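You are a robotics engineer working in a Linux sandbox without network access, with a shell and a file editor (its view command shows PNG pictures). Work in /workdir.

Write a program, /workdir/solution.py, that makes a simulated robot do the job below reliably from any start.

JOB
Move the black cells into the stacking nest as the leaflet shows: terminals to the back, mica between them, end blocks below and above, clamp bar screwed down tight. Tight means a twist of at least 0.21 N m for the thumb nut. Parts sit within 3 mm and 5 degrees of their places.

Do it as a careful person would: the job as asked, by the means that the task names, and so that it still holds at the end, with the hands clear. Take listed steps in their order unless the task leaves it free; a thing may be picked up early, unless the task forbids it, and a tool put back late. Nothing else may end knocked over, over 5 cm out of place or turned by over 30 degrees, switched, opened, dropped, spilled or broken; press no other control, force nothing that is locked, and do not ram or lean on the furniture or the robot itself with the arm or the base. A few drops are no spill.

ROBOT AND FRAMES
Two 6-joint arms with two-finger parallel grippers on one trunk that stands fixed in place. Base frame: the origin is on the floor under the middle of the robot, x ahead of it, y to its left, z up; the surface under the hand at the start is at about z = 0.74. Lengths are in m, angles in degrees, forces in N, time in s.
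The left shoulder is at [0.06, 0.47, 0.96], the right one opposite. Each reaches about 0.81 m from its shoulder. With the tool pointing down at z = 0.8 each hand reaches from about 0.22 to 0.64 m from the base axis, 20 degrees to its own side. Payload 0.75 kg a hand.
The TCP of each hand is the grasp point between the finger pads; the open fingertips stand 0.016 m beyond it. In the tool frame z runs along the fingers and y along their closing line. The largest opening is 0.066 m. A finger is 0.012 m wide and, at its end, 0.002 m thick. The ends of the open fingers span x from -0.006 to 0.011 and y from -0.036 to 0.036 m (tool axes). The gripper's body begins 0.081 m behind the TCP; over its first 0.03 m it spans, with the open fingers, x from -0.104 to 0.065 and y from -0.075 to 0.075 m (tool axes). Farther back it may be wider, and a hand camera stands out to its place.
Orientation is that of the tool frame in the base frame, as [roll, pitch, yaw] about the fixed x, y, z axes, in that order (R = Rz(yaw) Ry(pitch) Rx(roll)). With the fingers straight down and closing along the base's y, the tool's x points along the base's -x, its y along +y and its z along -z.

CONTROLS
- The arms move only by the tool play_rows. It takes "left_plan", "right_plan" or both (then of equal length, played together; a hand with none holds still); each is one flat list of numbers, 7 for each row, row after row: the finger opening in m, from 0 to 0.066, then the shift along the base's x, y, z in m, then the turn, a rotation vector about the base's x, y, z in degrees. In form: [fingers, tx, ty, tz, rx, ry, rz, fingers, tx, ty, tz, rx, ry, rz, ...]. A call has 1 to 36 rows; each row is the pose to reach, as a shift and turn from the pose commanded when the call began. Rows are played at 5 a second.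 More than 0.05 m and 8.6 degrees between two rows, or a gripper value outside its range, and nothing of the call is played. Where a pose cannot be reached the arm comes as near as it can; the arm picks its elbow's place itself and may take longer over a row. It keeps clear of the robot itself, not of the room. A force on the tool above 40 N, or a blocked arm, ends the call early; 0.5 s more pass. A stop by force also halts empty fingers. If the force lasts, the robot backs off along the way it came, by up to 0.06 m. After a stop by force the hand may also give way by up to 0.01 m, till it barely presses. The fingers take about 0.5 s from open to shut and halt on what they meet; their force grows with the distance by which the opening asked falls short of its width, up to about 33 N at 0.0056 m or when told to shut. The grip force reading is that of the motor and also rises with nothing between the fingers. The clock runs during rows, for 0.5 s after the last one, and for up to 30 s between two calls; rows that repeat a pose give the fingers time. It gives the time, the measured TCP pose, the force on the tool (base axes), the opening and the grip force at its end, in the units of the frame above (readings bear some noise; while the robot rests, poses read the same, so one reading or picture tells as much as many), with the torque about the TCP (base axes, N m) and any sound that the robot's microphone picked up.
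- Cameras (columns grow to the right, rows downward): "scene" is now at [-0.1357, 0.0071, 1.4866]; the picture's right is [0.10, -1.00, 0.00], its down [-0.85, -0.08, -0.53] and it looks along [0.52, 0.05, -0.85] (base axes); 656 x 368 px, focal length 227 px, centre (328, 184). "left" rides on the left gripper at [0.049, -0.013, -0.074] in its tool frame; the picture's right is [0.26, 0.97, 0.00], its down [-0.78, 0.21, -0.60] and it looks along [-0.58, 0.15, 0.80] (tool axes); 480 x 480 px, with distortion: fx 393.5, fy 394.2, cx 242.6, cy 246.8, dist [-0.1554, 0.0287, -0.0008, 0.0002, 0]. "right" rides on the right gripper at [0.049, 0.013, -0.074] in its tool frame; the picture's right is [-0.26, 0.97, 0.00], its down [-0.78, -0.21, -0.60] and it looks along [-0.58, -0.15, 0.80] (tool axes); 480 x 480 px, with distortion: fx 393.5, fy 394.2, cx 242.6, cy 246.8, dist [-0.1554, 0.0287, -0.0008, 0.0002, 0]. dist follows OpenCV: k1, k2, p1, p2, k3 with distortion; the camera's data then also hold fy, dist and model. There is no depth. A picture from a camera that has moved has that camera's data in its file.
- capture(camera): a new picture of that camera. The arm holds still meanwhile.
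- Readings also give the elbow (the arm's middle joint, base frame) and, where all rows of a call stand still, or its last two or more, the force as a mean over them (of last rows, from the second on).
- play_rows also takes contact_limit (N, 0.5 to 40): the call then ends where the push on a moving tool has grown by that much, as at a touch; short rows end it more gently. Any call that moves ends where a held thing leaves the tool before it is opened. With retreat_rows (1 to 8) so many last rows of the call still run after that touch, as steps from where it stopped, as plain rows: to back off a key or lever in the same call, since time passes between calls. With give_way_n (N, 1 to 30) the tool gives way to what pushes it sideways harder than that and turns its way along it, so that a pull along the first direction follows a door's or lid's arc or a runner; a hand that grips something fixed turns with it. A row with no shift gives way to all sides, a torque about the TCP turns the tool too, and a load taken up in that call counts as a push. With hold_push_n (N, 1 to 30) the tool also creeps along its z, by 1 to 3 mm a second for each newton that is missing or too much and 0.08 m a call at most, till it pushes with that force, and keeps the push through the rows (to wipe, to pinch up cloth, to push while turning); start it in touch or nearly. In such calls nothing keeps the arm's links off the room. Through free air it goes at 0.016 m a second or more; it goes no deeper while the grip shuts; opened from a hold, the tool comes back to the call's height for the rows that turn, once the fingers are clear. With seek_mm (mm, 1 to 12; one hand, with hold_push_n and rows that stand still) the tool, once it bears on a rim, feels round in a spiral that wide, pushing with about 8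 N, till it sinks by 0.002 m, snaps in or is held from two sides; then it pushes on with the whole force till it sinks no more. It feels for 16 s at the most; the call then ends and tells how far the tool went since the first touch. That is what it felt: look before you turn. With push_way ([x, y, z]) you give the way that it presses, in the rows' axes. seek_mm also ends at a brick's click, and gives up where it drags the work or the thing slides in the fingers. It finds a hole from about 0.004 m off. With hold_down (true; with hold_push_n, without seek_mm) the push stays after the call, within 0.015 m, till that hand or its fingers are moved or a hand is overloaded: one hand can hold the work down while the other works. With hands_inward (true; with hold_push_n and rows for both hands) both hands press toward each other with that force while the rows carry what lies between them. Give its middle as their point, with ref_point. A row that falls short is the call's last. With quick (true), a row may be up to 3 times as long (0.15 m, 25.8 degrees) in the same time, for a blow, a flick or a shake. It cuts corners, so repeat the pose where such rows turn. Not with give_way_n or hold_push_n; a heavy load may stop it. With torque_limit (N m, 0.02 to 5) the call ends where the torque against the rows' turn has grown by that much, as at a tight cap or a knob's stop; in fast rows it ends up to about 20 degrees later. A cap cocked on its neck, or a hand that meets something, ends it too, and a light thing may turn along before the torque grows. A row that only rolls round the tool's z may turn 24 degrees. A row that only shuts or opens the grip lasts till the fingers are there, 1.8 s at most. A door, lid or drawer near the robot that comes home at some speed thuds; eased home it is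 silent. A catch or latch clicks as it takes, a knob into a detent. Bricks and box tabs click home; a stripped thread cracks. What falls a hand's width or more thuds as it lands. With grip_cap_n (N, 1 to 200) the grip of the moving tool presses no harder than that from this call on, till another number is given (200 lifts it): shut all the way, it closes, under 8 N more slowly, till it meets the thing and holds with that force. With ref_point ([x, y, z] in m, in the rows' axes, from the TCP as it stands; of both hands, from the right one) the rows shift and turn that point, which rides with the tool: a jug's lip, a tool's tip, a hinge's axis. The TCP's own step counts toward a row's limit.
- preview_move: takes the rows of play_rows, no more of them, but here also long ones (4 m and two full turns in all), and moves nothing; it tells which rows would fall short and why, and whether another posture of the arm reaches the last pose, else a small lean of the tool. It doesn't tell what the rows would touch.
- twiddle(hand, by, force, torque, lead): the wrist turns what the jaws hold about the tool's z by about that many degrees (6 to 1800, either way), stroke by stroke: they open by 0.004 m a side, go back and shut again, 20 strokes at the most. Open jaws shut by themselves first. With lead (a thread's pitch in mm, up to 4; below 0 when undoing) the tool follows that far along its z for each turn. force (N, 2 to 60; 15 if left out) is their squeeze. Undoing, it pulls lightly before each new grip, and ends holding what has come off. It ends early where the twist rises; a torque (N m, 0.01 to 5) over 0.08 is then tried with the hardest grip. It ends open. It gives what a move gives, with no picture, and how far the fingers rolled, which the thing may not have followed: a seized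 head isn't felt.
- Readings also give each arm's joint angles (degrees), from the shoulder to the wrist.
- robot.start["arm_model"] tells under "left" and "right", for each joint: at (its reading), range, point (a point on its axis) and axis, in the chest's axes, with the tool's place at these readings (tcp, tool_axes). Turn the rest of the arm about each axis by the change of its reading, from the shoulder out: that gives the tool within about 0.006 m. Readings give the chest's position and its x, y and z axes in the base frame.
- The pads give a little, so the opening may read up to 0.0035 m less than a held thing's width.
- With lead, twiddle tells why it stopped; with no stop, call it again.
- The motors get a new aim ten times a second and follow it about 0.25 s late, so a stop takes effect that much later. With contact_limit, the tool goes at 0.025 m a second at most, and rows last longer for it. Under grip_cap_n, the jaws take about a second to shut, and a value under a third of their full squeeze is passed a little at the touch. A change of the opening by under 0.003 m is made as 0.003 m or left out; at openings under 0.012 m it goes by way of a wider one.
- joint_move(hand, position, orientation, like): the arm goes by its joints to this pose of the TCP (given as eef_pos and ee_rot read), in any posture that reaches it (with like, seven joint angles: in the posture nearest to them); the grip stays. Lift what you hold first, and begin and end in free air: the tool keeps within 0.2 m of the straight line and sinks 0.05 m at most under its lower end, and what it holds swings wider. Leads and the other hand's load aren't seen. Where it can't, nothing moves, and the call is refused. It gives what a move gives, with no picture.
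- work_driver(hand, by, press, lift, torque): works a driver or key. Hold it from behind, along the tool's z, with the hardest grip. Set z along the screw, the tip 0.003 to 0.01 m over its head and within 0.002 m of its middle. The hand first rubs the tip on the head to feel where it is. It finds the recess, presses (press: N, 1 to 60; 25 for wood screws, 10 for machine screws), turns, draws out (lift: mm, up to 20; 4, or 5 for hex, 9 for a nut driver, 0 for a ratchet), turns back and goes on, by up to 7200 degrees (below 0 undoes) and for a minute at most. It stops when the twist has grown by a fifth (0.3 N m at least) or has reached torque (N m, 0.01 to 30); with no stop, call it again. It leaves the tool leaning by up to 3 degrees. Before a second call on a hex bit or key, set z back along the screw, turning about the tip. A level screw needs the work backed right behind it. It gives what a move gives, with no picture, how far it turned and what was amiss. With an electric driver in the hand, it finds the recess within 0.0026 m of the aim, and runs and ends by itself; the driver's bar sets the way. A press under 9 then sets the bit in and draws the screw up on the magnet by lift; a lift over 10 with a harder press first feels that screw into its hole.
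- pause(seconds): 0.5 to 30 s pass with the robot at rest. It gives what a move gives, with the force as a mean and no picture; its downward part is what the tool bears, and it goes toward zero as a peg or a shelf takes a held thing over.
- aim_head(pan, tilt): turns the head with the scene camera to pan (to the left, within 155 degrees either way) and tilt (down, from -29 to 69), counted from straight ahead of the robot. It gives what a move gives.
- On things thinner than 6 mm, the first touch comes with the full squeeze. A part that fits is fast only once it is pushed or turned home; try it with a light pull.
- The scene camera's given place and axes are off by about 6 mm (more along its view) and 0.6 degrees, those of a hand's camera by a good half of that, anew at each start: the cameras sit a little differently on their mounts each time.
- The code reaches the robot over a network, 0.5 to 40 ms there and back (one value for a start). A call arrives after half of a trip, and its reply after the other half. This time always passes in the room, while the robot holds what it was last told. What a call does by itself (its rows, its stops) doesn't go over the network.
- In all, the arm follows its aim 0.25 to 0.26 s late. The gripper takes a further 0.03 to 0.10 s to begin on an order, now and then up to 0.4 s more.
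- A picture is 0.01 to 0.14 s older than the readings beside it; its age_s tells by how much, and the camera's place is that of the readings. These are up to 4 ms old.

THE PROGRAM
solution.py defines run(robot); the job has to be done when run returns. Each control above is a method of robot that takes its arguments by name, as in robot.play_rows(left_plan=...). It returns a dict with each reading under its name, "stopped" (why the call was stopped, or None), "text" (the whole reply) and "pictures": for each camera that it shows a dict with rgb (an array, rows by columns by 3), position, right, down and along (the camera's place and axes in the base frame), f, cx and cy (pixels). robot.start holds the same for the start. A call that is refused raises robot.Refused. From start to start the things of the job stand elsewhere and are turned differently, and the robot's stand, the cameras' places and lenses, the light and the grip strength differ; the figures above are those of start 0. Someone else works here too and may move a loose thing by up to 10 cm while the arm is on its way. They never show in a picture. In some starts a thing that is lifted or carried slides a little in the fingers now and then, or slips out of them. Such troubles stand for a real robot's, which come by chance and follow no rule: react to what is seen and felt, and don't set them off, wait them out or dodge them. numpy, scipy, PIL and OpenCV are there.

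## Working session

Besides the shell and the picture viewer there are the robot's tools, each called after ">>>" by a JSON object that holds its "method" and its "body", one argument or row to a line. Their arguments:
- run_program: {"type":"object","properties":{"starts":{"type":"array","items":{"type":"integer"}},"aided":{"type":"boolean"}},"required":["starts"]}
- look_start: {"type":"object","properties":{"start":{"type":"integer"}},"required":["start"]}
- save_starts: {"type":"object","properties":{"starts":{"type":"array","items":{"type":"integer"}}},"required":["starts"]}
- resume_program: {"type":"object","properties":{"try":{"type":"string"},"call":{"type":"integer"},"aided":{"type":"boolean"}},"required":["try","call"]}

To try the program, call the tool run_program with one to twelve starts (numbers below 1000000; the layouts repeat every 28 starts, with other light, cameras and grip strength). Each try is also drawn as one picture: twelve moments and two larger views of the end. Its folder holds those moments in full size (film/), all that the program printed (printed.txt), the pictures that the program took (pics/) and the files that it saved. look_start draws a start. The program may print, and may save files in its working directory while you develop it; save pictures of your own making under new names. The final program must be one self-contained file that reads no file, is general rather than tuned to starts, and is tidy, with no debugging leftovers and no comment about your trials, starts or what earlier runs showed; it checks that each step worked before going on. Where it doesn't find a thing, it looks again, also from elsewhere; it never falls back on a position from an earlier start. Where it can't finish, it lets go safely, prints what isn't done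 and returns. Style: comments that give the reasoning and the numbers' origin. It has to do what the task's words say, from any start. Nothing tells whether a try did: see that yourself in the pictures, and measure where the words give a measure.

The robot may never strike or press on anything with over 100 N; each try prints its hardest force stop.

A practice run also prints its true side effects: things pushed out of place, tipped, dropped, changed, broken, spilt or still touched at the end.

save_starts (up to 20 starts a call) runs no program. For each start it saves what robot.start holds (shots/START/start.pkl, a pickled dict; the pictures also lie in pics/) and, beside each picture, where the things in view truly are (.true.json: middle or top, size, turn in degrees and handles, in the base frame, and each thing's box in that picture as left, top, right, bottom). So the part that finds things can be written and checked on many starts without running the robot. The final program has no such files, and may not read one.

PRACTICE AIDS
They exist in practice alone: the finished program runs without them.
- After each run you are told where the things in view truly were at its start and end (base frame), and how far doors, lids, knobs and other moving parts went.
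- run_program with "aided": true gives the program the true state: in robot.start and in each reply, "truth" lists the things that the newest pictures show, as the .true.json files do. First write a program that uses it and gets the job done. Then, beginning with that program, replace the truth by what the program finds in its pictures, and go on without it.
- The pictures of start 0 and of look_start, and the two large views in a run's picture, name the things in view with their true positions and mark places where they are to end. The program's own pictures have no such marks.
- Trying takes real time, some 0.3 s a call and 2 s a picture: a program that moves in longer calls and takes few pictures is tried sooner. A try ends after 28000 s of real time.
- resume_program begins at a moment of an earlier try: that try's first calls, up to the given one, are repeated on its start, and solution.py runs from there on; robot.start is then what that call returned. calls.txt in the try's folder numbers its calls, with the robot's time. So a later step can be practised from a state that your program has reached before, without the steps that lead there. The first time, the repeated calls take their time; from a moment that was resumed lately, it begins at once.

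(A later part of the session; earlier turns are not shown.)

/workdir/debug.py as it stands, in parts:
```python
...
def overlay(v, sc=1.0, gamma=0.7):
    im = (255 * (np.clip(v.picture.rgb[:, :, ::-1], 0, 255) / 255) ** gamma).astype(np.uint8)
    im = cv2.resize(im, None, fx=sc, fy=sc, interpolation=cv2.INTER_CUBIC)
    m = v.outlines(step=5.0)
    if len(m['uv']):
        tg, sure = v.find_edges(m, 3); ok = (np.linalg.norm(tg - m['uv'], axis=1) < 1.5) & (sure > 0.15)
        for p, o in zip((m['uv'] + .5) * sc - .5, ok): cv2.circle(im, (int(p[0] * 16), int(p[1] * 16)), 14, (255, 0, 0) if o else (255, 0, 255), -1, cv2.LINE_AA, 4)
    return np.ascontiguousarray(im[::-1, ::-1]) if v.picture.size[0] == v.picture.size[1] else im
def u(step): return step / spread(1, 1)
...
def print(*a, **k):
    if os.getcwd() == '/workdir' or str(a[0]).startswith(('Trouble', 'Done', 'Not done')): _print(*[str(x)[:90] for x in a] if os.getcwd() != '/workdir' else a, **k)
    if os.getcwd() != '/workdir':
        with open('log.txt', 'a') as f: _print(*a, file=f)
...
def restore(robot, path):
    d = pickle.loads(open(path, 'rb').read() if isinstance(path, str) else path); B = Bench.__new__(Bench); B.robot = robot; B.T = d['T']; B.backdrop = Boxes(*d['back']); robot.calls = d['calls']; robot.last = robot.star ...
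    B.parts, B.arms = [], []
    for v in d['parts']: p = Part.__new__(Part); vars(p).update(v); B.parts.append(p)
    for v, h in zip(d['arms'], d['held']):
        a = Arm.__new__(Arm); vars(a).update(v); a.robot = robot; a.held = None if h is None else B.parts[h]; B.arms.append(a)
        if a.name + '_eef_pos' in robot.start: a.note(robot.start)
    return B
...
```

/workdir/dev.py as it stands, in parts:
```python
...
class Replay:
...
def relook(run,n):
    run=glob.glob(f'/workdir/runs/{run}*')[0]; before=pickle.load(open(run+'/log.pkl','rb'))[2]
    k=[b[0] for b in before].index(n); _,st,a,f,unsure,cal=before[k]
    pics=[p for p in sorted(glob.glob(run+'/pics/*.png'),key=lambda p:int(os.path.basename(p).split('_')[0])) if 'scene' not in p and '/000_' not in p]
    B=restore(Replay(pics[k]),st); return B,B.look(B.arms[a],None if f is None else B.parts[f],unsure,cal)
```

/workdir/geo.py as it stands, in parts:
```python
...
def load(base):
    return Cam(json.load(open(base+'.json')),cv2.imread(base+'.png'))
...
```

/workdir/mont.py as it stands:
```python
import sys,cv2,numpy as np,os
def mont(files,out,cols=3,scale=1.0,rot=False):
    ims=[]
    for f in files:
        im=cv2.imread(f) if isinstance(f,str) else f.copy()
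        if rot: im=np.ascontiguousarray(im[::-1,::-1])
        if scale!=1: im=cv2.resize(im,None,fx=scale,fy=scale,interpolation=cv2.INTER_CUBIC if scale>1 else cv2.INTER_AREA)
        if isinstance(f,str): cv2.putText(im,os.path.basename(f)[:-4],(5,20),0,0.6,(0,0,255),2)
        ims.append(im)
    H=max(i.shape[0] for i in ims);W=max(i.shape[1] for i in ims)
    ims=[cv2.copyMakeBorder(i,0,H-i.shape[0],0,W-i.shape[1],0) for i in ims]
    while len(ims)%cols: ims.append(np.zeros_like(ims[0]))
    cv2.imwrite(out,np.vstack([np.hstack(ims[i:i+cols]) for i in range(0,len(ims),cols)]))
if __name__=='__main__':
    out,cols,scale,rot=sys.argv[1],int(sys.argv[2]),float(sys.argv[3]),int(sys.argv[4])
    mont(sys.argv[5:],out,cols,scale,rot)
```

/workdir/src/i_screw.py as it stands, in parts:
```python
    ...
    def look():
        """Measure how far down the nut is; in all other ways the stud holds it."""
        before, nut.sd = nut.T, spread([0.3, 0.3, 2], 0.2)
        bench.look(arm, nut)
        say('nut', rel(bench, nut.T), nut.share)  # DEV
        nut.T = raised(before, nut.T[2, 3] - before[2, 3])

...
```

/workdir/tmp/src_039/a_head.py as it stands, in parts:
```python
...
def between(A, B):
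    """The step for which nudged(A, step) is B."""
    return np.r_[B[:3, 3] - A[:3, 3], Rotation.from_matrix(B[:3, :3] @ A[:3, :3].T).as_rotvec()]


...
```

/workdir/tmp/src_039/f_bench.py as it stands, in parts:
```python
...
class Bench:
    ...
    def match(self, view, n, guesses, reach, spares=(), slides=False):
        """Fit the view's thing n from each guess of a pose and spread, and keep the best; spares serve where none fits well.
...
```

```bash
cd /workdir && cat src/g_find.py; grep look runs/039_start110/log.txt | head -8 | cut -c1-150
```

```text
# ---------------------------------------------------------------------------
# Finding the fixture and the parts.
# ---------------------------------------------------------------------------
WANTED = {"cell": 6, "mica": 5, "block": 2, "bar": 1, "nut": 2}
MADE_OF = {"cell": ("black", "red"), "mica": ("tan",), "block": ("metal", "grey", "white"), "bar": ("orange",),
           "nut": ("black",)}
MAP_STEP = 3 * MM
MAP = np.stack(np.meshgrid(np.arange(-0.25, 0.36, MAP_STEP), np.arange(-0.6, 0.6, MAP_STEP), indexing="ij"), -1)
HEAD_DOUBT = np.diag(spread(6, 0.6) ** 2)               # how far off the head camera's given pose is


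def find_fixture(picture):
    """The bench frame, from the head camera's picture; None if the fixture doesn't show."""
    best = (-np.inf, None)
    for x, y in itertools.product(np.arange(0.36, 0.62, 0.05), np.arange(-0.25, 0.26, 0.05)):
        fixture = Thing(BENCH + FIXTURE, shift(x, y, BENCH_Z), spread([50, 50, 0.1], [0.01, 0.01, 10]))
        view = View(picture, [fixture], picture.T, np.eye(4), HEAD_DOUBT / 100)
        best = max(best, (view.search(40, range(-9, 10, 3), fixture, width=6), view), key=lambda pair: pair[0])
    view = best[1].fit().fit()
    return view.things[0].T if view.things[0].share > 0.35 else None


def from_above(bench, view, height):
    """Maps of the bench at a height: the stuff that is seen, the stuff that is foreseen, and what is in sight."""
    picture = view.picture
    X = apply(inv(view.tool @ view.mount) @ bench.T, np.dstack([MAP, np.full(MAP.shape[:2], height)]))
    uv = picture.pixel(X)
    in_sight = picture.inside(uv) & (X[..., 2] > 0)
    seen, foreseen = np.zeros((2,) + in_sight.shape, int)
    seen[in_sight] = picture.stuffs()[tuple(np.round(uv[in_sight]).astype(int).T[::-1])]
    depth, foreseen[in_sight], _ = view.cast(uv[in_sight])
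    in_sight[in_sight] = depth > X[in_sight, 2] - 25 * MM
    return seen, foreseen, in_sight


def find_backdrop(bench, view):
    """Boxes for what stands behind the fixture, such as the leaflet: it begins where the green bench ends for long."""
    seen, _, in_sight = from_above(bench, view, 0.0)
    covered = cv2.blur(np.where(in_sight, seen != STUFF["green"], 0.5).astype(np.float32), (9, 1))
    boxes, depth = Boxes(), round(0.09 / MAP_STEP)      # deeper than any part that lies there
    first = np.searchsorted(MAP[:, 0, 0], 0.14)
    for j in range(0, MAP.shape[1], 10):
        feet = [i for i in range(first, len(MAP) - depth) if covered[i, j] > 0.8 and covered[i:i + depth, j].mean() > 0.9]
        if feet:                        # the leaflet leans back by some 30 degrees; 20 are reckoned with
            boxes += Boxes.of(((0, 60), (-20, 20), (0, 320))).at(shift(*MAP[feet[0], j]) @ turn("y", 20))
    return boxes


def likely_places(kind, maps):
    """Where the maps show a patch of the kind's size and colour that nothing known accounts for: x, y and heading."""
    def mean(image, patch):
        return cv2.filter2D(image.astype(np.float32), -1, patch / patch.sum(), borderType=cv2.BORDER_CONSTANT)

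    seen, foreseen, in_sight = maps
    own = [STUFF[name] for name in MADE_OF[kind]]
    evidence = np.where(np.isin(seen, own), 1.0 - np.isin(foreseen, own), -1.0) * in_sight
    count = int(np.hypot(*SIZE[kind][:2]) / 2 / MAP_STEP) + 7
    offsets = np.stack(np.meshgrid(*[np.arange(-count, count + 1) * MAP_STEP] * 2, indexing="ij"), -1)
    yaws, scores = range(0, 180, 180 if kind == "nut" else 5), []
    for yaw in yaws:
        local = abs(offsets @ turn("z", yaw)[:2, :2])
        beyond = np.hypot(*local.T) - SIZE[kind][0] / 2 if kind == "nut" else (local - SIZE[kind][:2] / 2).max(-1)
        inside, ring = beyond < -MM, (beyond > 9 * MM) & (beyond < 18 * MM)
        label = 1.0
        if kind == "cell":              # two black ends with the bright label between them
            inside &= local[..., 1] > 42 * MM
            label = mean(seen == STUFF["metal"], (local < (12 * MM, 28 * MM)).all(-1))
        scores.append(mean(evidence, inside) - 1.5 * mean(evidence > 0, ring) + label - 1)
    # Beyond these bounds are the bench's dark front edge and the next table.
    score = np.where((MAP[..., 0] > -0.22) & (abs(MAP[..., 1]) < 0.5), np.max(scores, 0), -1)
    yaw = np.array(yaws)[np.argmax(scores, 0)]
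    for _ in range(WANTED[kind] + 4):
        best = np.unravel_index(score.argmax(), score.shape)
        if score[best] < (-0.15 if kind == "cell" else 0.2):   # cells lie close together, which lowers their scores
            return
        say('  candidate', kind, MAP[best] * 1000, yaw[best], round(float(score[best]), 2))  # DEV
        yield (*MAP[best], yaw[best])
        local = abs((MAP - MAP[best]) @ turn("z", yaw[best])[:2, :2])
        score[(local < 0.8 * SIZE[kind][:2]).all(-1)] = -1


def missing(bench):
    return [kind for kind, count in WANTED.items() if sum(part.kind == kind for part in bench.parts) < count]


def terminals_first(view, T):
    """A cell's pose, turned round if its red terminal shows at the other side."""
    ways = [T, T @ turn("z", 180)]
    tab = np.array([(x, y, 7) for x in (19, 22, 25) for y in (34, 42, 50)]) * MM
    uv = np.array([view.picture.pixel(apply(inv(view.tool @ view.mount) @ way, tab)) for way in ways])
    redness = pick(view.picture.colour, uv)[..., 1].mean(1)
    return ways[int(redness[1] > redness[0] + 0.15)]


def discover(bench, view, level):
    """Add the missing parts that the view shows lying about that high over the bench."""
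    for kind in missing(bench):
        eye, top = (view.tool @ view.mount)[:3, 3], level + SIZE[kind][2]
        for x, y, yaw in likely_places(kind, from_above(bench, view, top)):
            part, T = Part(kind, None, ROUGHLY), bench.T @ shift(x, y, top) @ turn("z", yaw)
            sight = T[:3, 3] - eye
            for _ in range(2):          # along the line of sight to the height at which it rests
                part.T = bench.resting(part, T)
                T[:3, 3] += sight * np.clip(part.T[2, 3] + part.size[2] / 2 - T[2, 3], -0.012, 0.012) / sight[2]
            if abs(part.T[2, 3] + part.size[2] / 2 - T[2, 3]) > 12 * MM:
                continue
            view.things.insert(0, Thing(SOLIDS[kind], part.T))
            bench.match(view, 0, [(T, ROUGHLY) for T in bench.ways_to_lie(part, part.T)], 20)
            thing = view.things[0]
            say('    fit', thing.matched, thing.seen, rel(bench, thing.T))  # DEV
            if thing.share > 0.45 and gaps(thing.T, part.boxes, bench.obstacles())[0] > -6 * MM:
                part.T = thing.T = thing.expected = terminals_first(view, thing.T) if kind == "cell" else thing.T
                bench.parts.append(part)
                if kind not in missing(bench):
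                    break
            else:
                view.things.pop(0)


def head_view(bench, picture):
    """Fit the head camera's view, and forget the parts that it clearly doesn't show in their places."""
    things = [Thing(SOLIDS[part.kind], part.T) for part in bench.parts]
    view = View(picture, things + [Thing(BENCH + FIXTURE, bench.T)], picture.T, np.eye(4), HEAD_DOUBT)
    view.search(16)
    view.fit()
    for part, thing in list(zip(bench.parts, things)):
        say('  head', part.kind, rel(bench, part.T), thing.matched, thing.seen)  # DEV
        if not bench.in_the_nest(part) and thing.seen > 20 and thing.share < 0.5:
            bench.parts.remove(part)
            view.things.remove(thing)
    return view


def find_bench(bench):
    """Find the fixture with the head camera, and measure each hand's camera and each arm's errors against it."""
    for arm in bench.arms:
        bench.park(arm)
    for pan, tilt in ((0, 50), (15, 62), (-15, 40)):
        bench.robot.aim_head(pan=pan, tilt=tilt)
        picture = Picture(bench.robot.capture(camera="scene")["pictures"]["scene"])
        T = find_fixture(picture)
        if T is not None:
            break
    else:
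        raise Trouble("the stacking nest isn't to be seen")
    bench.T = T
    view = head_view(bench, picture)
    for _ in range(2):                  # parts hide edges of the fixture, so the first fit, without them, is a little off
        bench.parts, view.things = [], view.fit().things[-1:]
        bench.backdrop = find_backdrop(bench, view)
        discover(bench, view, 8 * MM)
    bench.T = upright(picture.T @ inv(view.tool) @ T)
    bench.T[2, 3] = BENCH_Z
    for part in bench.parts:
        part.T = bench.T @ inv(T) @ part.T
    debug_view(bench, None, view, None)  # DEV
    for arm in bench.arms[::-1]:
        bench.go_and_see(arm, apply(bench.T, (-0.05, 0.18 * arm.side, 0)), calibrate=True)


def look_closely(bench, part):
    """Look at a part with the nearer hand's camera, else with the other's. Returns whether it is there."""
    point = part.T[:3, 3]
    arms = sorted(bench.arms, key=lambda arm: np.linalg.norm(point - arm.shoulder))
    return any(bench.go_and_see(arm, point, part) and part.share > 0.45 for arm in arms)


def confirm(bench):
    """Look closely at each part that is only roughly known, and forget those that aren't there or are known twice."""
    for part in sorted(bench.loose(), key=lambda part: -part.T[1, 3]):
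        if np.array_equal(part.sd, ROUGHLY) and not (
                look_closely(bench, part) and gaps(part.T, part.boxes, bench.obstacles(part, fixed=False))[0] > -6 * MM):
            say('not confirmed', part.kind, rel(bench, part.T))  # DEV
            bench.parts.remove(part)


def find_parts(bench, anew):
    """Find the missing parts, with the hands' cameras what the head camera doesn't show. anew: doubt all that is loose."""
    # A part that has slipped may also lie in the nest or across the guides.
    levels = [8 * MM, max([part.T[2, 3] + part.size[2] / 2 - BENCH_Z for part in bench.parts if part.placed] + [NEST_FLOOR]),
              GUIDE_TOP]
    for part in bench.loose() if anew else ():
        part.sd = ROUGHLY
    for n in range(2):                  # only what a close look has shown to be gone is searched for
        if missing(bench) if n else anew:
            for arm in bench.arms:
                bench.park(arm)
            view = head_view(bench, Picture(bench.robot.capture(camera="scene")["pictures"]["scene"]))
            for level in levels:
                discover(bench, view, level)
            debug_view(bench, None, view, None)  # DEV
        confirm(bench)
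    left, right = bench.arms
    for arm, x, y in ((left, 110, 0), (left, 100, 300), (left, -120, 300), (left, -120, 50),
                      (right, 110, -50), (right, 100, -300), (right, -120, -300), (right, -120, 0)):
        view = missing(bench) and bench.go_and_see(arm, apply(bench.T, (x * MM, y * MM, 0)))
        for level in levels if view else ():
            discover(bench, view, level)
        confirm(bench)
    say('missing', missing(bench))  # DEV
  look0 c6 scene fix 508/574 d=[ 6.7 -2.8 -9.2  0.2  0.   0.1]
  look1 c8 right fix 286/399 d=[ 7.6 -0.5  2.4 -1.2  0.  -2.2]
  look2 c11 left fix 252/307 d=[ 3.8 -2.4  5.3 -2.2 -1.3  1. ]
  look3 c13 left fix 106/136 d=[-1.   0.  -2.5 -0.1  0.   0.2] | 151/174 d=[ 2.6 -0.6 -0.9 -0.6  2.3  6. ]
  look4 c15 left fix 608/727 d=[ 0.7 -0.5  3.5  0.4 -0.1 -0. ] | 20/24 d=[ 6.5 -2.4  0.5 -6.7 -1.2 -0.1]
  look5 c17 left fix 326/340 d=[-0.7 -1.2 -0.3  0.   0.1  0. ] | 17/22 d=[ 6.2 -0.5  0.3 -0.1  0.   0. ]
  look6 c20 right fix 140/191 d=[ 0.8 -0.4  1.1 -0.1 -0.1 -0.2] | 91/95 d=[ 7.5  0.4 -1.3  0.5 -0.3 -2.7]
  look7 c23 left fix 0/0 d=[-1.2 -0.5 -1.7 -0.1  0.2 -0. ] | 57/74 d=[ 2.4  3.9  0.2 -0.2  0.8 -0.4]
```

```bash
cd /workdir && cat src/b_vision.py
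```

```text
# ---------------------------------------------------------------------------
# Seeing: the known shapes are drawn into a picture and moved until their
# outlines lie on the picture's edges.
# ---------------------------------------------------------------------------
# Colour of each stuff as (log brightness, red against green, green against
# blue), see Picture.colour, and how much its brightness varies with the gloss.
STUFFS = {
    "unknown": ((5.0, 0.0, 0.0), 9.0),
    "green": ((4.94, -0.90, 0.18), 0.20),
    "orange": ((5.04, 0.95, 1.60), 0.30),
    "bore": ((4.20, 0.95, 1.60), 0.20),
    "tan": ((5.25, 0.42, 0.36), 0.20),
    "black": ((3.95, 0.00, 0.00), 0.35),
    "finger": ((3.85, 0.00, 0.05), 0.20),
    "grey": ((4.80, 0.00, -0.06), 0.15),
    "metal": ((5.25, 0.00, -0.05), 0.30),
    "white": ((5.45, 0.00, 0.00), 0.15),
    "red": ((4.85, 2.90, 0.00), 0.25),
}
STUFF = {name: i for i, name in enumerate(STUFFS)}
COLOUR = np.array([c for c, _ in STUFFS.values()])
COLOUR_SD = np.array([(sd, 0.15 + sd * (sd > 1), 0.15 + sd * (sd > 1)) for _, sd in STUFFS.values()])


class Solid:
    """The convex hull of some points, of one stuff."""

    def __init__(self, points, stuff, outline=True):
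        self.points = np.array(points, float)
        self.stuff = STUFF[stuff]
        self.outline = outline          # False: it only hides what is behind it
        hull = ConvexHull(self.points)
        _, first, face = np.unique(np.round(hull.equations, 5) + 0.0, axis=0, return_index=True,
                                   return_inverse=True)
        self.planes = hull.equations[first]
        edges = [(*np.delete(corners, k), face[i], face[j])
                 for i, corners in enumerate(hull.simplices)
                 for k, j in enumerate(hull.neighbors[i]) if i < j and face[i] != face[j]]
        self.edges = np.array(edges)


def box(x, y, z, stuff, outline=True):
    """A box from ranges in mm."""
    return Solid(np.array(list(itertools.product(x, y, z))) * MM, stuff, outline)


def cylinder(x, y, radius, z, stuff, outline=True, sides=24):
    """An upright cylinder, in mm."""
    a = np.arange(sides) * 2 * np.pi / sides
    return Solid([(MM * (x + radius * np.cos(t)), MM * (y + radius * np.sin(t)), MM * h) for t in a for h in z],
                 stuff, outline)


class Thing:
    """Solids at a pose. With a spread the pose is fitted, else it is taken as known.

    The pose of a thing that rides with the camera is in the tool's frame."""

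    def __init__(self, solids, T, sd=None, rides=False):
        self.solids, self.T, self.sd, self.rides = solids, T, sd, rides
        self.expected = T
        self.seen = self.matched = 0    # outline points in view, and those found on an edge
        self.sd_left = sd

    @property
    def share(self):
        """The share of its outline that was found; a few points alone count for little."""
        return self.matched / (self.seen + 5)


class Picture:
    """A camera's picture, freed of its distortion."""

    def __init__(self, data):
        rgb = np.ascontiguousarray(data["rgb"])
        self.f, self.centre = data["f"], np.array([data["cx"], data["cy"]], float)
        self.valid = np.ones(rgb.shape[:2], bool)
        if "dist" in data:
            rim = 24                    # px that the corners move out
            K = np.array([[self.f, 0, data["cx"]], [0, data["fy"], data["cy"]], [0, 0, 1]])
            self.centre += rim
            flat = np.array([[self.f, 0, self.centre[0]], [0, self.f, self.centre[1]], [0, 0, 1]])
            size = (rgb.shape[1] + 2 * rim, rgb.shape[0] + 2 * rim)
            mx, my = cv2.initUndistortRectifyMap(K, np.array(data["dist"], float), None, flat, size, cv2.CV_32FC1)
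            self.valid = (mx > 1) & (my > 1) & (mx < rgb.shape[1] - 2) & (my < rgb.shape[0] - 2)
            rgb = cv2.remap(rgb, mx, my, cv2.INTER_CUBIC, borderMode=cv2.BORDER_REPLICATE)
        self.rgb = rgb.astype(np.float32)
        self.size = np.array(rgb.shape[1::-1])
        R, G, B = cv2.split(cv2.GaussianBlur(self.rgb, (0, 0), 0.7))
        self.colour = cv2.merge([np.log((R + G + B) / 3 + 25), 6 * (R - G) / (R + G + 40), 3 * (G - B) / (G + B + 40)])
        u, _, vt = np.linalg.svd(np.array([data["right"], data["down"], data["along"]], float).T)
        self.T = pose(data["position"], u @ vt)
        # Reaches are given for a hand's camera; the head's shows the bench about four times as coarsely.
        self.scale = 1.0 if "dist" in data else 0.25

    def stuffs(self):
        """The likeliest stuff at each pixel. The bench's green tells the light's strength and cast."""
        green = (self.colour[..., 1] < -0.45) & (abs(self.colour[..., 2] - 0.2) < 0.4) & (self.colour[..., 0] > 4.3)
        light = np.median(self.colour[green], 0) - COLOUR[STUFF["green"]] if green.sum() > 500 else 0
        plain = np.array([STUFF[name] for name in ("green", "orange", "tan", "black", "grey", "metal", "red")])
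        return plain[np.argmin([(((self.colour - light - COLOUR[s]) / COLOUR_SD[s]) ** 2).sum(-1) for s in plain], 0)]

    def pixel(self, X):
        return X[..., :2] / np.maximum(X[..., 2:], 1e-3) * self.f + self.centre

    def ray(self, uv):
        uv = np.asarray(uv, float)
        return np.concatenate([(uv - self.centre) / self.f, np.ones(uv.shape[:-1] + (1,))], -1)

    def inside(self, uv):
        i = np.clip(np.round(uv), 0, self.size - 1).astype(int)
        return ((uv > 1) & (uv < self.size - 2)).all(-1) & self.valid[i[..., 1], i[..., 0]]


def pick(image, uv):
    """The image's values at rows of points."""
    return cv2.remap(image, np.asarray(uv, np.float32), None, cv2.INTER_LINEAR, borderMode=cv2.BORDER_REPLICATE)


class View:
    """Things before a camera.

    tool is the pose that carries the camera, doubt its covariance, mount the camera's pose on it."""

    NEAR = 0.02                         # nothing is drawn nearer to the camera than this

    def __init__(self, picture, things, tool, mount, doubt):
        self.picture, self.things, self.tool, self.mount, self.doubt = picture, things, tool, mount, doubt
        self.expected = tool

    def relative(self, thing):
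        return inv(self.mount) @ (thing.T if thing.rides else inv(self.tool) @ thing.T)

    def cast(self, uv):
        """Depth, stuff and thing (-1 for none) that the rays through these pixels meet first."""
        rays = self.picture.ray(uv)
        depth, stuff, owner = np.full(len(uv), 9.0), np.zeros(len(uv), int), np.full(len(uv), -1)
        for n, thing in enumerate(self.things):
            T = self.relative(thing)
            eye = inv(T)[:3, 3]
            for solid in thing.solids:
                X = apply(T, solid.points)
                if X[:, 2].max() < self.NEAR:
                    continue
                some = np.arange(len(uv))
                if X[:, 2].min() > 0.002:
                    corners = self.picture.pixel(X)
                    lo, hi = corners.min(0), corners.max(0)
                    some = np.flatnonzero((uv[:, 0] > lo[0]) & (uv[:, 0] < hi[0])
                                          & (uv[:, 1] > lo[1]) & (uv[:, 1] < hi[1]))
                    if not len(some):
                        continue
                rate = rays[some] @ (T[:3, :3] @ solid.planes[:, :3].T) + 1e-12
                t = -(solid.planes[:, :3] @ eye + solid.planes[:, 3]) / rate
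                enter, leave = np.where(rate < 0, t, 0).max(1), np.where(rate > 0, t, 9).min(1)
                hit = (enter < leave) & (enter < depth[some])
                depth[some[hit]], stuff[some[hit]], owner[some[hit]] = enter[hit], solid.stuff, n
        return depth, stuff, owner

    def outlines(self, step=5.0, only=None):
        """Points every step px along the visible borders between stuffs that differ clearly."""
        pic, ends, who = self.picture, [], []
        step, clear = max(step * pic.scale, 2), max(2.5 * pic.scale, 1.5)
        for n, thing in enumerate(self.things):
            if only not in (None, thing):
                continue
            T = self.relative(thing)
            eye = inv(T)[:3, 3]
            for solid in thing.solids:
                if solid.outline:
                    facing = solid.planes[:, :3] @ eye + solid.planes[:, 3] > 0
                    e = np.flatnonzero(facing[solid.edges[:, 2]] | facing[solid.edges[:, 3]])
                    ends.append(apply(T, solid.points)[solid.edges[e, :2]])
                    who.append(np.full(len(e), n))
        ends, who = np.concatenate(ends), np.concatenate(who)
        # Cut each edge to the part that is in view.
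        lo, hi = np.zeros(len(ends)), np.ones(len(ends))
        left, right = pic.ray([[0, 0], pic.size])
        for normal, offset in (((0, 0, 1), self.NEAR), ((1, 0, -left[0]), 0), ((-1, 0, right[0]), 0),
                               ((0, 1, -left[1]), 0), ((0, -1, right[1]), 0)):
            a, b = (ends @ np.array(normal, float) - offset).T
            t = a / (a - b + 1e-12)
            lo, hi = np.where(a < 0, np.maximum(lo, np.where(b < 0, 2, t)), lo), np.where(b < 0, np.minimum(hi, t), hi)
        keep = lo < hi
        ends, who, lo, hi = ends[keep], who[keep], lo[keep, None], hi[keep, None]
        A, B = (ends[:, 0] + t * (ends[:, 1] - ends[:, 0]) for t in (lo, hi))
        along = pic.pixel(B) - pic.pixel(A)
        length = np.linalg.norm(along, axis=1) + 1e-9
        count = (length / step + 0.6).astype(int)
        i = np.repeat(np.arange(len(A)), count)
        s = (np.arange(len(i)) - np.repeat(np.cumsum(count) - count, count) + 0.5) / count[i]
        t = (s / B[i, 2] / (s / B[i, 2] + (1 - s) / A[i, 2]))[:, None]
        X, who = A[i] + t * (B[i] - A[i]), who[i]
        uv, normal = pic.pixel(X), (along[:, ::-1] * (1, -1) / length[:, None])[i]
        # A border counts where this edge makes it and both stuffs reach on for some pixels.
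        offsets = np.array([0.15, -0.15, clear, -clear])[:, None, None]
        depth, stuff, owner = (v.reshape(4, -1) for v in self.cast((uv + offsets * normal).reshape(-1, 2)))
        nearest = depth[:2].min(0)
        mean, var = COLOUR[stuff[0]] - COLOUR[stuff[1]], COLOUR_SD[stuff[0]] ** 2 + COLOUR_SD[stuff[1]] ** 2
        # Where a part shows against the room, a close picture itself tells which change of colour to look for.
        bare = np.array([thing.sd is not None for thing in self.things])[who] & (stuff[:2] == STUFF["unknown"]).any(0)
        if pic.scale == 1 and bare.any():
            sides = pick(pic.colour, uv[bare, None] + np.array([[5], [-5]]) * normal[bare, None])
            mean[bare], var[bare] = sides[:, 0] - sides[:, 1], 0.17 ** 2
        contrast = (mean ** 2 / var).sum(1)
        mine = np.where(depth[0] < depth[1], owner[0], owner[1]) == who
        good = ((abs(nearest - X[:, 2]) < 15 * MM) & mine & (stuff[0] == stuff[2]) & (stuff[1] == stuff[3])
                & (contrast > 1.5) & pic.inside(uv + 3 * normal) & pic.inside(uv - 3 * normal))
        poses = np.array([inv(self.relative(thing)) for thing in self.things])[who[good]]
        run = np.einsum("nij,nj->ni", poses[:, :3, :3], (B - A)[i[good]])
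        return {"local": np.einsum("nij,nj->ni", poses[:, :3, :3], X[good]) + poses[:, :3, 3],
                "thing": who[good], "uv": uv[good], "normal": normal[good],
                "crosswise": abs(run[:, 1]) < 0.9 * np.linalg.norm(run, axis=1),
                "probe": (mean / var / np.maximum(contrast, 1e-9)[:, None])[good]}

    def find_edges(self, marks, reach):
        """For each outline point: where across it the expected change of colour is, and how sure that is."""
        pic = self.picture
        s = np.arange(-reach - 3, reach + 3.1)
        line = marks["uv"][:, None] + s[:, None] * marks["normal"][:, None]
        level = np.einsum("nsc,nc->ns", pick(pic.colour, line), marks["probe"])
        jump = (level[:, 5:-1] - level[:, 1:-5] + 2 * (level[:, 4:-2] - level[:, 2:-4])) / 2.4
        peak = np.ones(jump.shape, bool)
        peak[:, 1:] &= jump[:, 1:] >= jump[:, :-1]
        peak[:, :-1] &= jump[:, :-1] >= jump[:, 1:]
        merit = np.minimum(jump, 0.9) * np.exp(-0.5 * (s[3:-3] / (0.9 * reach)) ** 2) * peak * pic.inside(line[:, 3:-3])
        best = merit.argmax(1)
        sure = np.clip((jump[np.arange(len(best)), best] - 0.08) / 0.35, 0, 1) * (merit.max(1) > 0)
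        # To a fraction of a pixel: the share of either side's colour on a short line across the edge.
        across = s[3:-3][best][:, None] + np.linspace(-2.5, 2.5, 11)
        rgb = pick(pic.rgb, marks["uv"][:, None] + across[..., None] * marks["normal"][:, None])
        slope = np.einsum("nsc,nc->ns", np.diff(rgb, axis=1), rgb[:, -1] - rgb[:, 0])
        slope = np.maximum(slope - 0.3 * slope.max(1, keepdims=True), 0) + 1e-9
        found = (slope * (across[:, 1:] - 0.25)).sum(1) / slope.sum(1)
        return marks["uv"] + found[:, None] * marks["normal"], sure

    def residuals(self, marks, target, free):
        """Distances (px) of the outline points from their edges, and their slopes by all free poses."""
        res, J = np.zeros(len(target)), np.zeros((len(target), 6 + 6 * len(free)))
        for n in np.unique(marks["thing"]):
            thing, m = self.things[n], marks["thing"] == n
            camera = self.mount if thing.rides else self.tool @ self.mount
            P = apply(thing.T, marks["local"][m])
            X, normal = apply(inv(camera), P), marks["normal"][m]
            res[m] = ((self.picture.pixel(X) - target[m]) * normal).sum(1)
            g = np.c_[normal, -(normal * X[:, :2]).sum(1) / X[:, 2]] * (self.picture.f / X[:, 2:]) @ camera[:3, :3].T
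            if not thing.rides:
                J[m, :6] = -np.c_[g, np.cross(P - self.tool[:3, 3], g)]
            if n in free:
                k = 6 + 6 * free.index(n)
                J[m, k:k + 6] = np.c_[g, np.cross(P - thing.T[:3, 3], g)]
        return res, J

    def fit(self, only=None):
        """Move the tool and the free things, or only one thing, until the outlines lie on the edges."""
        free = [n for n, thing in enumerate(self.things) if thing.sd is not None and only in (None, thing)]
        H = prior = block_diag(np.linalg.inv(self.doubt), *(np.diag(self.things[n].sd ** -2.0) for n in free))
        first = 6 if only else 0
        for reach in np.maximum(np.round(self.picture.scale * np.array([14, 9, 6, 4, 3])), 2):
            marks = self.outlines(only=only)
            if not len(marks["uv"]):
                break
            target, sure = self.find_edges(marks, reach)
            for scale in (0.6 * reach, 0.35 * reach, 0.25 * reach):
                res, J = self.residuals(marks, target, free)
                # Neighbouring points err together, so each counts as if it were good to 1.5 px only.
                weight = sure / (1 + (res / scale) ** 2) ** 2 / max(1.5, 0.4 * reach) ** 2
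                off = np.concatenate([between(self.expected, self.tool)]
                                     + [between(self.things[n].expected, self.things[n].T) for n in free])
                H = J.T @ (weight[:, None] * J) + prior
                step = np.zeros(len(H))
                step[first:] = -np.linalg.solve(H[first:, first:], (J.T @ (weight * res) + prior @ off)[first:])
                self.tool = nudged(self.tool, step[:6])
                for k, n in enumerate(free):
                    self.things[n].T = nudged(self.things[n].T, step[6 + 6 * k:12 + 6 * k])
            on_edge = (abs(self.residuals(marks, target, free)[0]) < 1.5) & (sure > 0.15)
            for n, thing in enumerate(self.things):
                if only in (None, thing):
                    thing.seen, thing.matched = (marks["thing"] == n).sum(), on_edge[marks["thing"] == n].sum()
        covariance = np.linalg.inv(H)
        self.doubt_left = covariance[:6, :6]
        for k, n in enumerate(free):
            self.things[n].sd_left = np.sqrt(np.diag(covariance))[6 + 6 * k:12 + 6 * k]
        return self

    def merit(self, thing):
        """What speaks for a thing's pose: the outline points on an edge less the others, also of what it hides or bares."""
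        marks = self.outlines()
        if not len(marks["uv"]):
            return 0
        target, sure = self.find_edges(marks, max(round(4 * self.picture.scale), 2))
        near = np.where(marks["thing"] == self.things.index(thing), 1.5, max(3 * self.picture.scale, 1.5))
        return np.where((np.linalg.norm(target - marks["uv"], axis=1) < near) & (sure > 0.15), 1, -1).sum()

    def ends_fit(self, n, T):
        """With thing n at this pose: the points of its crosswise outlines that are near an edge, less the others."""
        thing = self.things[n]
        self.things[n] = Thing(thing.solids, T, rides=thing.rides)
        marks = self.outlines(only=self.things[n])
        self.things[n] = thing
        if not marks["crosswise"].any():
            return 0
        sure = self.find_edges(marks, max(round(4 * self.picture.scale), 2))[1]
        return np.where(sure > 0.3, 1, -1)[marks["crosswise"]].sum()

    def best_shift(self, marks, reach, rolls, width):
        """The roll (degrees) and shift (px) in the picture that lay the outline points best on their edges."""
        soft = cv2.GaussianBlur(self.picture.colour, (0, 0), 0.5 * width)
        line = np.arange(-int(reach / width), int(reach / width) + 0.1) * width
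        shifts = np.stack(np.meshgrid(line, line), -1).reshape(-1, 2)
        middle = marks["uv"].mean(0)
        best = (-np.inf, 0.0, np.zeros(2), middle)
        for roll in rolls:
            uv = (marks["uv"] - middle) @ turn("z", roll)[:2, :2].T + middle
            uv = uv[:, None] + shifts
            side = width * marks["normal"][:, None]
            jump = np.einsum("nsc,nc->ns", pick(soft, uv + side) - pick(soft, uv - side), marks["probe"])
            merit = np.clip(jump, -0.3, 0.7).mean(0) - 0.03 * (shifts ** 2).sum(1) / reach ** 2
            if merit.max() > best[0]:
                best = (merit.max(), roll, shifts[merit.argmax()], middle)
        return best

    def search(self, reach, rolls=(0,), thing=None, width=3.0):
        """A coarse search that brings the tool, or else one thing, near enough for fit."""
        marks = self.outlines(10.0 if thing is None else 5.0, thing)
        index = [n for n, other in enumerate(self.things) if (other is thing if thing else not other.rides)]
        chosen = np.flatnonzero(np.isin(marks["thing"], index))
        if len(chosen) < 8:
            return 0.0
        marks = {key: value[chosen[::1 + len(chosen) // 400]] for key, value in marks.items()}
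        merit, roll, move, middle = self.best_shift(marks, reach * self.picture.scale, rolls, max(width * self.picture.scale, 1.2))
        target = (marks["uv"] - middle) @ turn("z", roll)[:2, :2].T + middle + move
        free, prior = (index, np.diag(thing.sd ** -2.0)) if thing else ([], np.linalg.inv(self.doubt))
        for _ in range(3):
            parts = [self.residuals({**marks, "normal": np.tile(axis, (len(target), 1))}, target, free)
                     for axis in np.eye(2)]
            res, J = np.concatenate([p[0] for p in parts]), np.concatenate([p[1] for p in parts])[:, -6:]
            off = between(thing.expected, thing.T) if thing else between(self.expected, self.tool)
            weight = 1 / len(target)
            step = -np.linalg.solve(weight * J.T @ J + prior, weight * J.T @ res + prior @ off)
            if thing:
                thing.T = nudged(thing.T, step)
            else:
                self.tool = nudged(self.tool, step)
        return merit
```

```bash
cd /workdir && cat > t9.py <<'E'
from dev import *
ims=[]
for n in (1,36,41):
    B,v=relook('039_start110',n)
    a=B.arms[1]
    print(u(between(a.told_mount,a.mount)), [(t.matched,t.seen) for t in v.things[-2:]])
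    im=overlay(v,1.5); ims.append(im)
mont(ims,'tmp/m.png',3)
E
python3 t9.py
for r in runs/039_start* runs/038_start*; do python3 - $r <<'E'
import sys,re,numpy as np
t=open(sys.argv[1]+('/log.txt' if '039' in sys.argv[1] else '/printed.txt')).read().split('\n'); arm=None; X={'left':[],'right':[]}; Z={'left':[],'right':[]}
for l in t:
    m=re.match(r'\s+take (\w+) (\w+)',l)
    if m: kind,arm=m.groups()
    m=re.match(r'\s+held lean(\S+) tilt(\S+) yaw(\S+) x(\S+) al(\S+) d(\S+)',l)
    if m and kind in('mica','block','bar'): X[arm].append(float(m[4])*(1 if abs(float(m[3]))<90 else -1))
    m=re.match(r'\s+at grip \[(.*?)\] touch True',l)
    if m: Z[arm].append(float(m[1].split()[2]))
print(sys.argv[1],{a:(round(float(np.median(X[a])),1) if X[a] else None, round(float(np.median(Z[a])),1) if Z[a] else None) for a in X})
E
done
```

```text
  look0 c7 right fix 286/399 d=[ 7.6 -0.5  2.4 -1.2  0.  -2.2]
[ 4.1  0.4 -3.8 -0.  -0.1 -0.1] [(np.int64(92), np.int64(110)), (np.int64(286), np.int64(399))]
  look1 c133 right fix 171/239 d=[-0.1 -0.1  0.2 -0.1  0.   0.1] | 124/133 d=[-0.8 -3.7  0.   1.5  0.1 -1.7]
[ 4.1  0.4 -3.8 -0.  -0.1 -0.1] [(np.int64(93), np.int64(146)), (np.int64(171), np.int64(239))]
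  look2 c157 right fix 206/246 d=[-0.1  0.4 -0.3  0.   0.   0. ] | 123/129 d=[-1.2 -4.7 -0.2  1.1 -0.1 -2.8]
[ 4.1  0.4 -3.8 -0.  -0.1 -0.1] [(np.int64(85), np.int64(145)), (np.int64(206), np.int64(246))]
runs/039_start101 {'left': (-1.0, -1.1), 'right': (0.1, 0.4)}
runs/039_start104 {'left': (-0.1, 1.1), 'right': (0.1, None)}
runs/039_start108 {'left': (None, None), 'right': (0.1, None)}
runs/039_start110 {'left': (-2.8, None), 'right': (1.7, 4.2)}
runs/039_start113 {'left': (-0.6, 0.5), 'right': (0.1, 1.6)}
runs/039_start66 {'left': (None, None), 'right': (0.1, None)}
runs/039_start68 {'left': (-0.1, None), 'right': (0.1, 0.2)}
runs/039_start71 {'left': (-0.1, 1.4), 'right': (0.1, 6.4)}
runs/039_start84 {'left': (-0.1, -0.4), 'right': (0.1, None)}
runs/039_start87 {'left': (-0.2, 0.5), 'right': (0.1, 9.2)}
runs/039_start97 {'left': (-0.1, None), 'right': (0.2, 0.7)}
runs/039_start98 {'left': (-0.3, None), 'right': (0.1, 0.3)}
runs/038_start61 {'left': (-0.1, 0.2), 'right': (0.0, None)}
runs/038_start64 {'left': (-0.2, -0.2), 'right': (0.1, 0.3)}
runs/038_start72 {'left': (-0.2, 1.0), 'right': (0.0, None)}
runs/038_start74 {'left': (-0.1, -0.7), 'right': (0.1, None)}
runs/038_start77 {'left': (-0.1, 1.0), 'right': (0.1, 0.0)}
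runs/038_start78 {'left': (-0.2, None), 'right': (0.1, -1.6)}
runs/038_start80 {'left': (-0.3, 0.5), 'right': (2.5, None)}
runs/038_start81 {'left': (None, None), 'right': (0.1, 1.6)}
runs/038_start83 {'left': (-0.1, None), 'right': (0.1, 0.7)}
runs/038_start86 {'left': (-0.2, -0.6), 'right': (0.1, None)}
```

View /workdir/tmp/m.png

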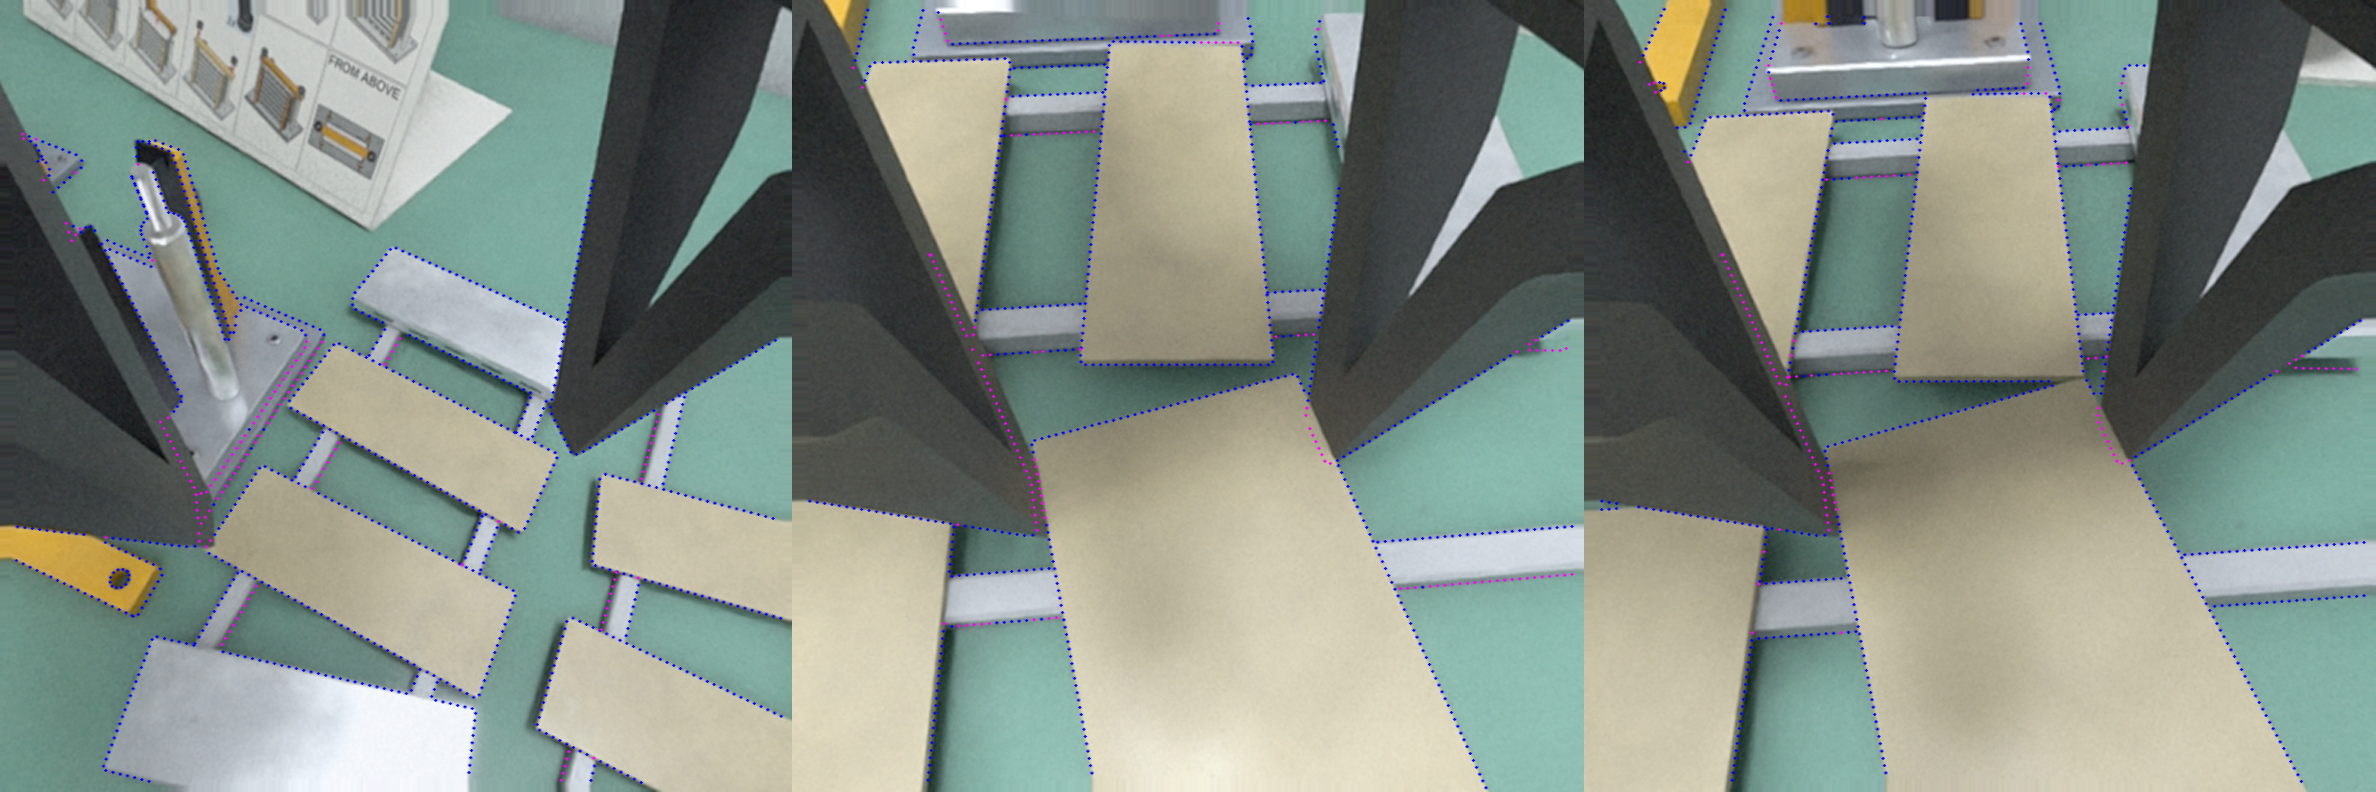

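```bash
cd /workdir && nproc && cat > an18.py <<'E'
from dev import *
import dev, io, contextlib
from multiprocessing import Pool
def one(run):
    run=glob.glob(f'/workdir/runs/{run}')[0]; before=pickle.load(open(run+'/log.pkl','rb'))[2]
    pics=[p for p in sorted(glob.glob(run+'/pics/*.png'),key=lambda p:int(os.path.basename(p).split('_')[0])) if 'scene' not in p and '/000_' not in p]
    out={0:[],1:[]}
    for k,(n,st,a,f,unsure,cal) in enumerate(before):
        d=pickle.loads(st)
        if d['held'][a] is not None or d['arms'][a]['opening']<0.06 or len(out[a])>=7: continue
        B=restore(Replay(pics[k]),st)
        with contextlib.redirect_stdout(io.StringIO()):
            v=B.look(B.arms[a],None if f is None else B.parts[f],unsure,True)
        arm=B.arms[a]; out[a].append((n,u(between(arm.told_mount,arm.mount))[:3].round(1).tolist(),f'{v.things[-2].matched}/{v.things[-2].seen}'))
    return run[14:],out
with Pool(4) as p:
    for r,out in p.imap(one,sys.argv[1:]):
        print(r)
        for a in out: print('  ',a,' '.join(f'{m}{s}' for n,m,s in out[a]))
E
time python3 an18.py 039_start110 038_start80 039_start101 039_start113 039_start87 039_start71 039_start84 039_start98
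```

```text
2
039_start110
   0 [0.3, -2.2, 2.7]82/120 [0.2, -2.1, 2.9]87/121 [2.5, -4.7, -2.9]110/111 [0.5, -1.7, 4.0]111/138 [2.5, -4.7, -3.0]131/137 [2.5, -4.7, -2.9]133/137 [2.4, -4.7, -2.7]118/123
   1 [4.1, 0.4, -3.8]92/110 [5.2, 1.9, -7.5]134/135 [5.2, 1.9, -7.6]133/135 [5.2, 1.9, -7.6]126/131 [5.4, 1.9, -7.8]139/140 [5.2, 1.8, -7.7]129/133 [5.2, 1.8, -7.7]120/132
038_start80
   0 [0.8, 1.1, -3.4]85/86 [0.8, 1.1, -3.5]95/96 [0.8, 1.1, -3.5]128/131 [0.9, 1.1, -3.5]120/126 [0.8, 1.2, -3.6]133/139 [0.8, 1.1, -3.5]100/103 [0.8, 1.1, -3.4]86/89
   1 [5.9, -2.5, -0.7]83/118 [6.0, -2.5, -1.4]88/121 [6.0, -2.5, -1.1]82/123 [6.0, -2.5, -1.4]89/121 [5.8, -2.4, -0.6]83/104 [5.9, -2.5, -0.7]93/138 [5.9, -2.5, -0.7]94/133
039_start101
   0 [2.2, -5.1, -5.4]112/116 [2.2, -5.1, -5.4]95/98 [2.2, -5.1, -5.4]103/104 [2.2, -5.1, -5.4]115/122 [2.2, -5.2, -5.6]111/113 [2.2, -5.2, -5.5]122/126 [2.3, -5.2, -5.8]98/106
   1 [-4.8, 1.5, 0.2]127/128 [-4.7, 1.4, 0.2]135/135 [-4.8, 1.4, 0.2]126/126 [-4.7, 1.4, 0.0]120/125 [-4.7, 1.4, 0.1]123/126 [-4.7, 1.4, 0.0]123/126 [-4.7, 1.5, 0.0]110/112
039_start113
   0 [-0.2, -3.5, -2.0]114/116 [-0.1, -3.3, -1.9]101/104 [-0.1, -3.4, -1.9]112/113 [-0.1, -3.4, -1.9]88/93 [-0.1, -3.4, -2.0]84/84 [-0.1, -3.3, -1.9]112/114 [-0.2, -3.4, -1.9]86/89
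   1 [-0.8, -1.4, 0.3]105/107 [-0.8, -1.3, 0.3]106/109 [-0.8, -1.3, 0.4]133/134 [-0.7, -1.3, 0.3]129/132 [-0.7, -1.2, 0.4]131/134 [-0.8, -1.4, 0.4]134/140 [-0.8, -1.3, 0.3]124/131
039_start87
   0 [4.5, 0.9, -5.0]107/108 [4.5, 0.9, -5.2]111/116 [4.5, 0.9, -5.0]116/120 [4.4, 1.0, -4.8]133/134 [4.4, 0.9, -4.7]132/135 [4.5, 0.9, -5.2]129/133 [4.5, 0.8, -5.0]99/101
   1 [-3.0, 0.9, 5.6]124/125 [-3.1, 1.0, 5.6]131/132 [-3.1, 1.0, 5.6]137/140 [-3.1, 1.0, 5.5]138/140 [-3.1, 0.9, 5.5]137/139 [-3.2, 1.0, 5.8]137/141 [-3.2, 1.0, 5.8]135/141
039_start71
   0 [0.7, -1.3, -1.0]113/115 [0.7, -1.3, -1.1]93/100 [0.7, -1.3, -1.0]107/112 [0.7, -1.3, -1.1]125/125 [0.7, -1.3, -1.1]129/130 [0.8, -1.3, -1.1]130/133 [0.8, -1.3, -1.1]129/135
   1 [-1.3, -0.1, -4.7]131/131 [-1.3, -0.2, -4.7]135/135 [-1.3, -0.2, -4.8]115/120 [-1.3, -0.2, -4.8]119/124 [-1.3, -0.2, -4.7]115/124 [-1.3, -0.2, -4.7]132/133 [-1.3, -0.2, -4.7]134/134
039_start84
   0 [-1.5, 3.3, 1.8]96/99 [-1.6, 3.4, 1.7]103/106 [-1.5, 3.4, 1.8]99/104 [-1.6, 3.5, 1.7]132/134 [-1.6, 3.4, 1.7]132/133 [-1.6, 3.4, 1.7]127/131 [-1.5, 3.4, 1.7]138/139
   1 [1.0, -0.7, -3.7]132/132 [1.1, -0.7, -3.6]135/135 [1.1, -0.7, -3.8]132/135 [1.1, -0.7, -3.9]133/135 [1.2, -0.7, -3.8]134/139 [1.1, -0.7, -3.7]130/133 [1.1, -0.7, -3.7]128/132
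039_start98
   0 [-0.3, 0.0, -1.1]120/122 [-0.3, -0.1, -1.0]80/85 [-0.3, -0.2, -1.1]108/111 [-0.3, -0.2, -1.0]121/122 [-0.3, -0.2, -1.0]123/124 [-0.3, -0.2, -1.1]122/138 [-0.4, -0.2, -1.0]125/129
   1 [-1.5, -2.2, -0.2]106/108 [-1.4, -2.1, -0.3]115/124 [-1.4, -2.1, -0.2]132/132 [-1.4, -2.1, -0.2]129/130 [-1.4, -2.1, -0.2]132/132 [-1.5, -2.1, -0.2]115/117 [-1.4, -2.1, -0.3]121/127
real	0m45.054s
user	1m26.077s
sys	0m0.615s
```

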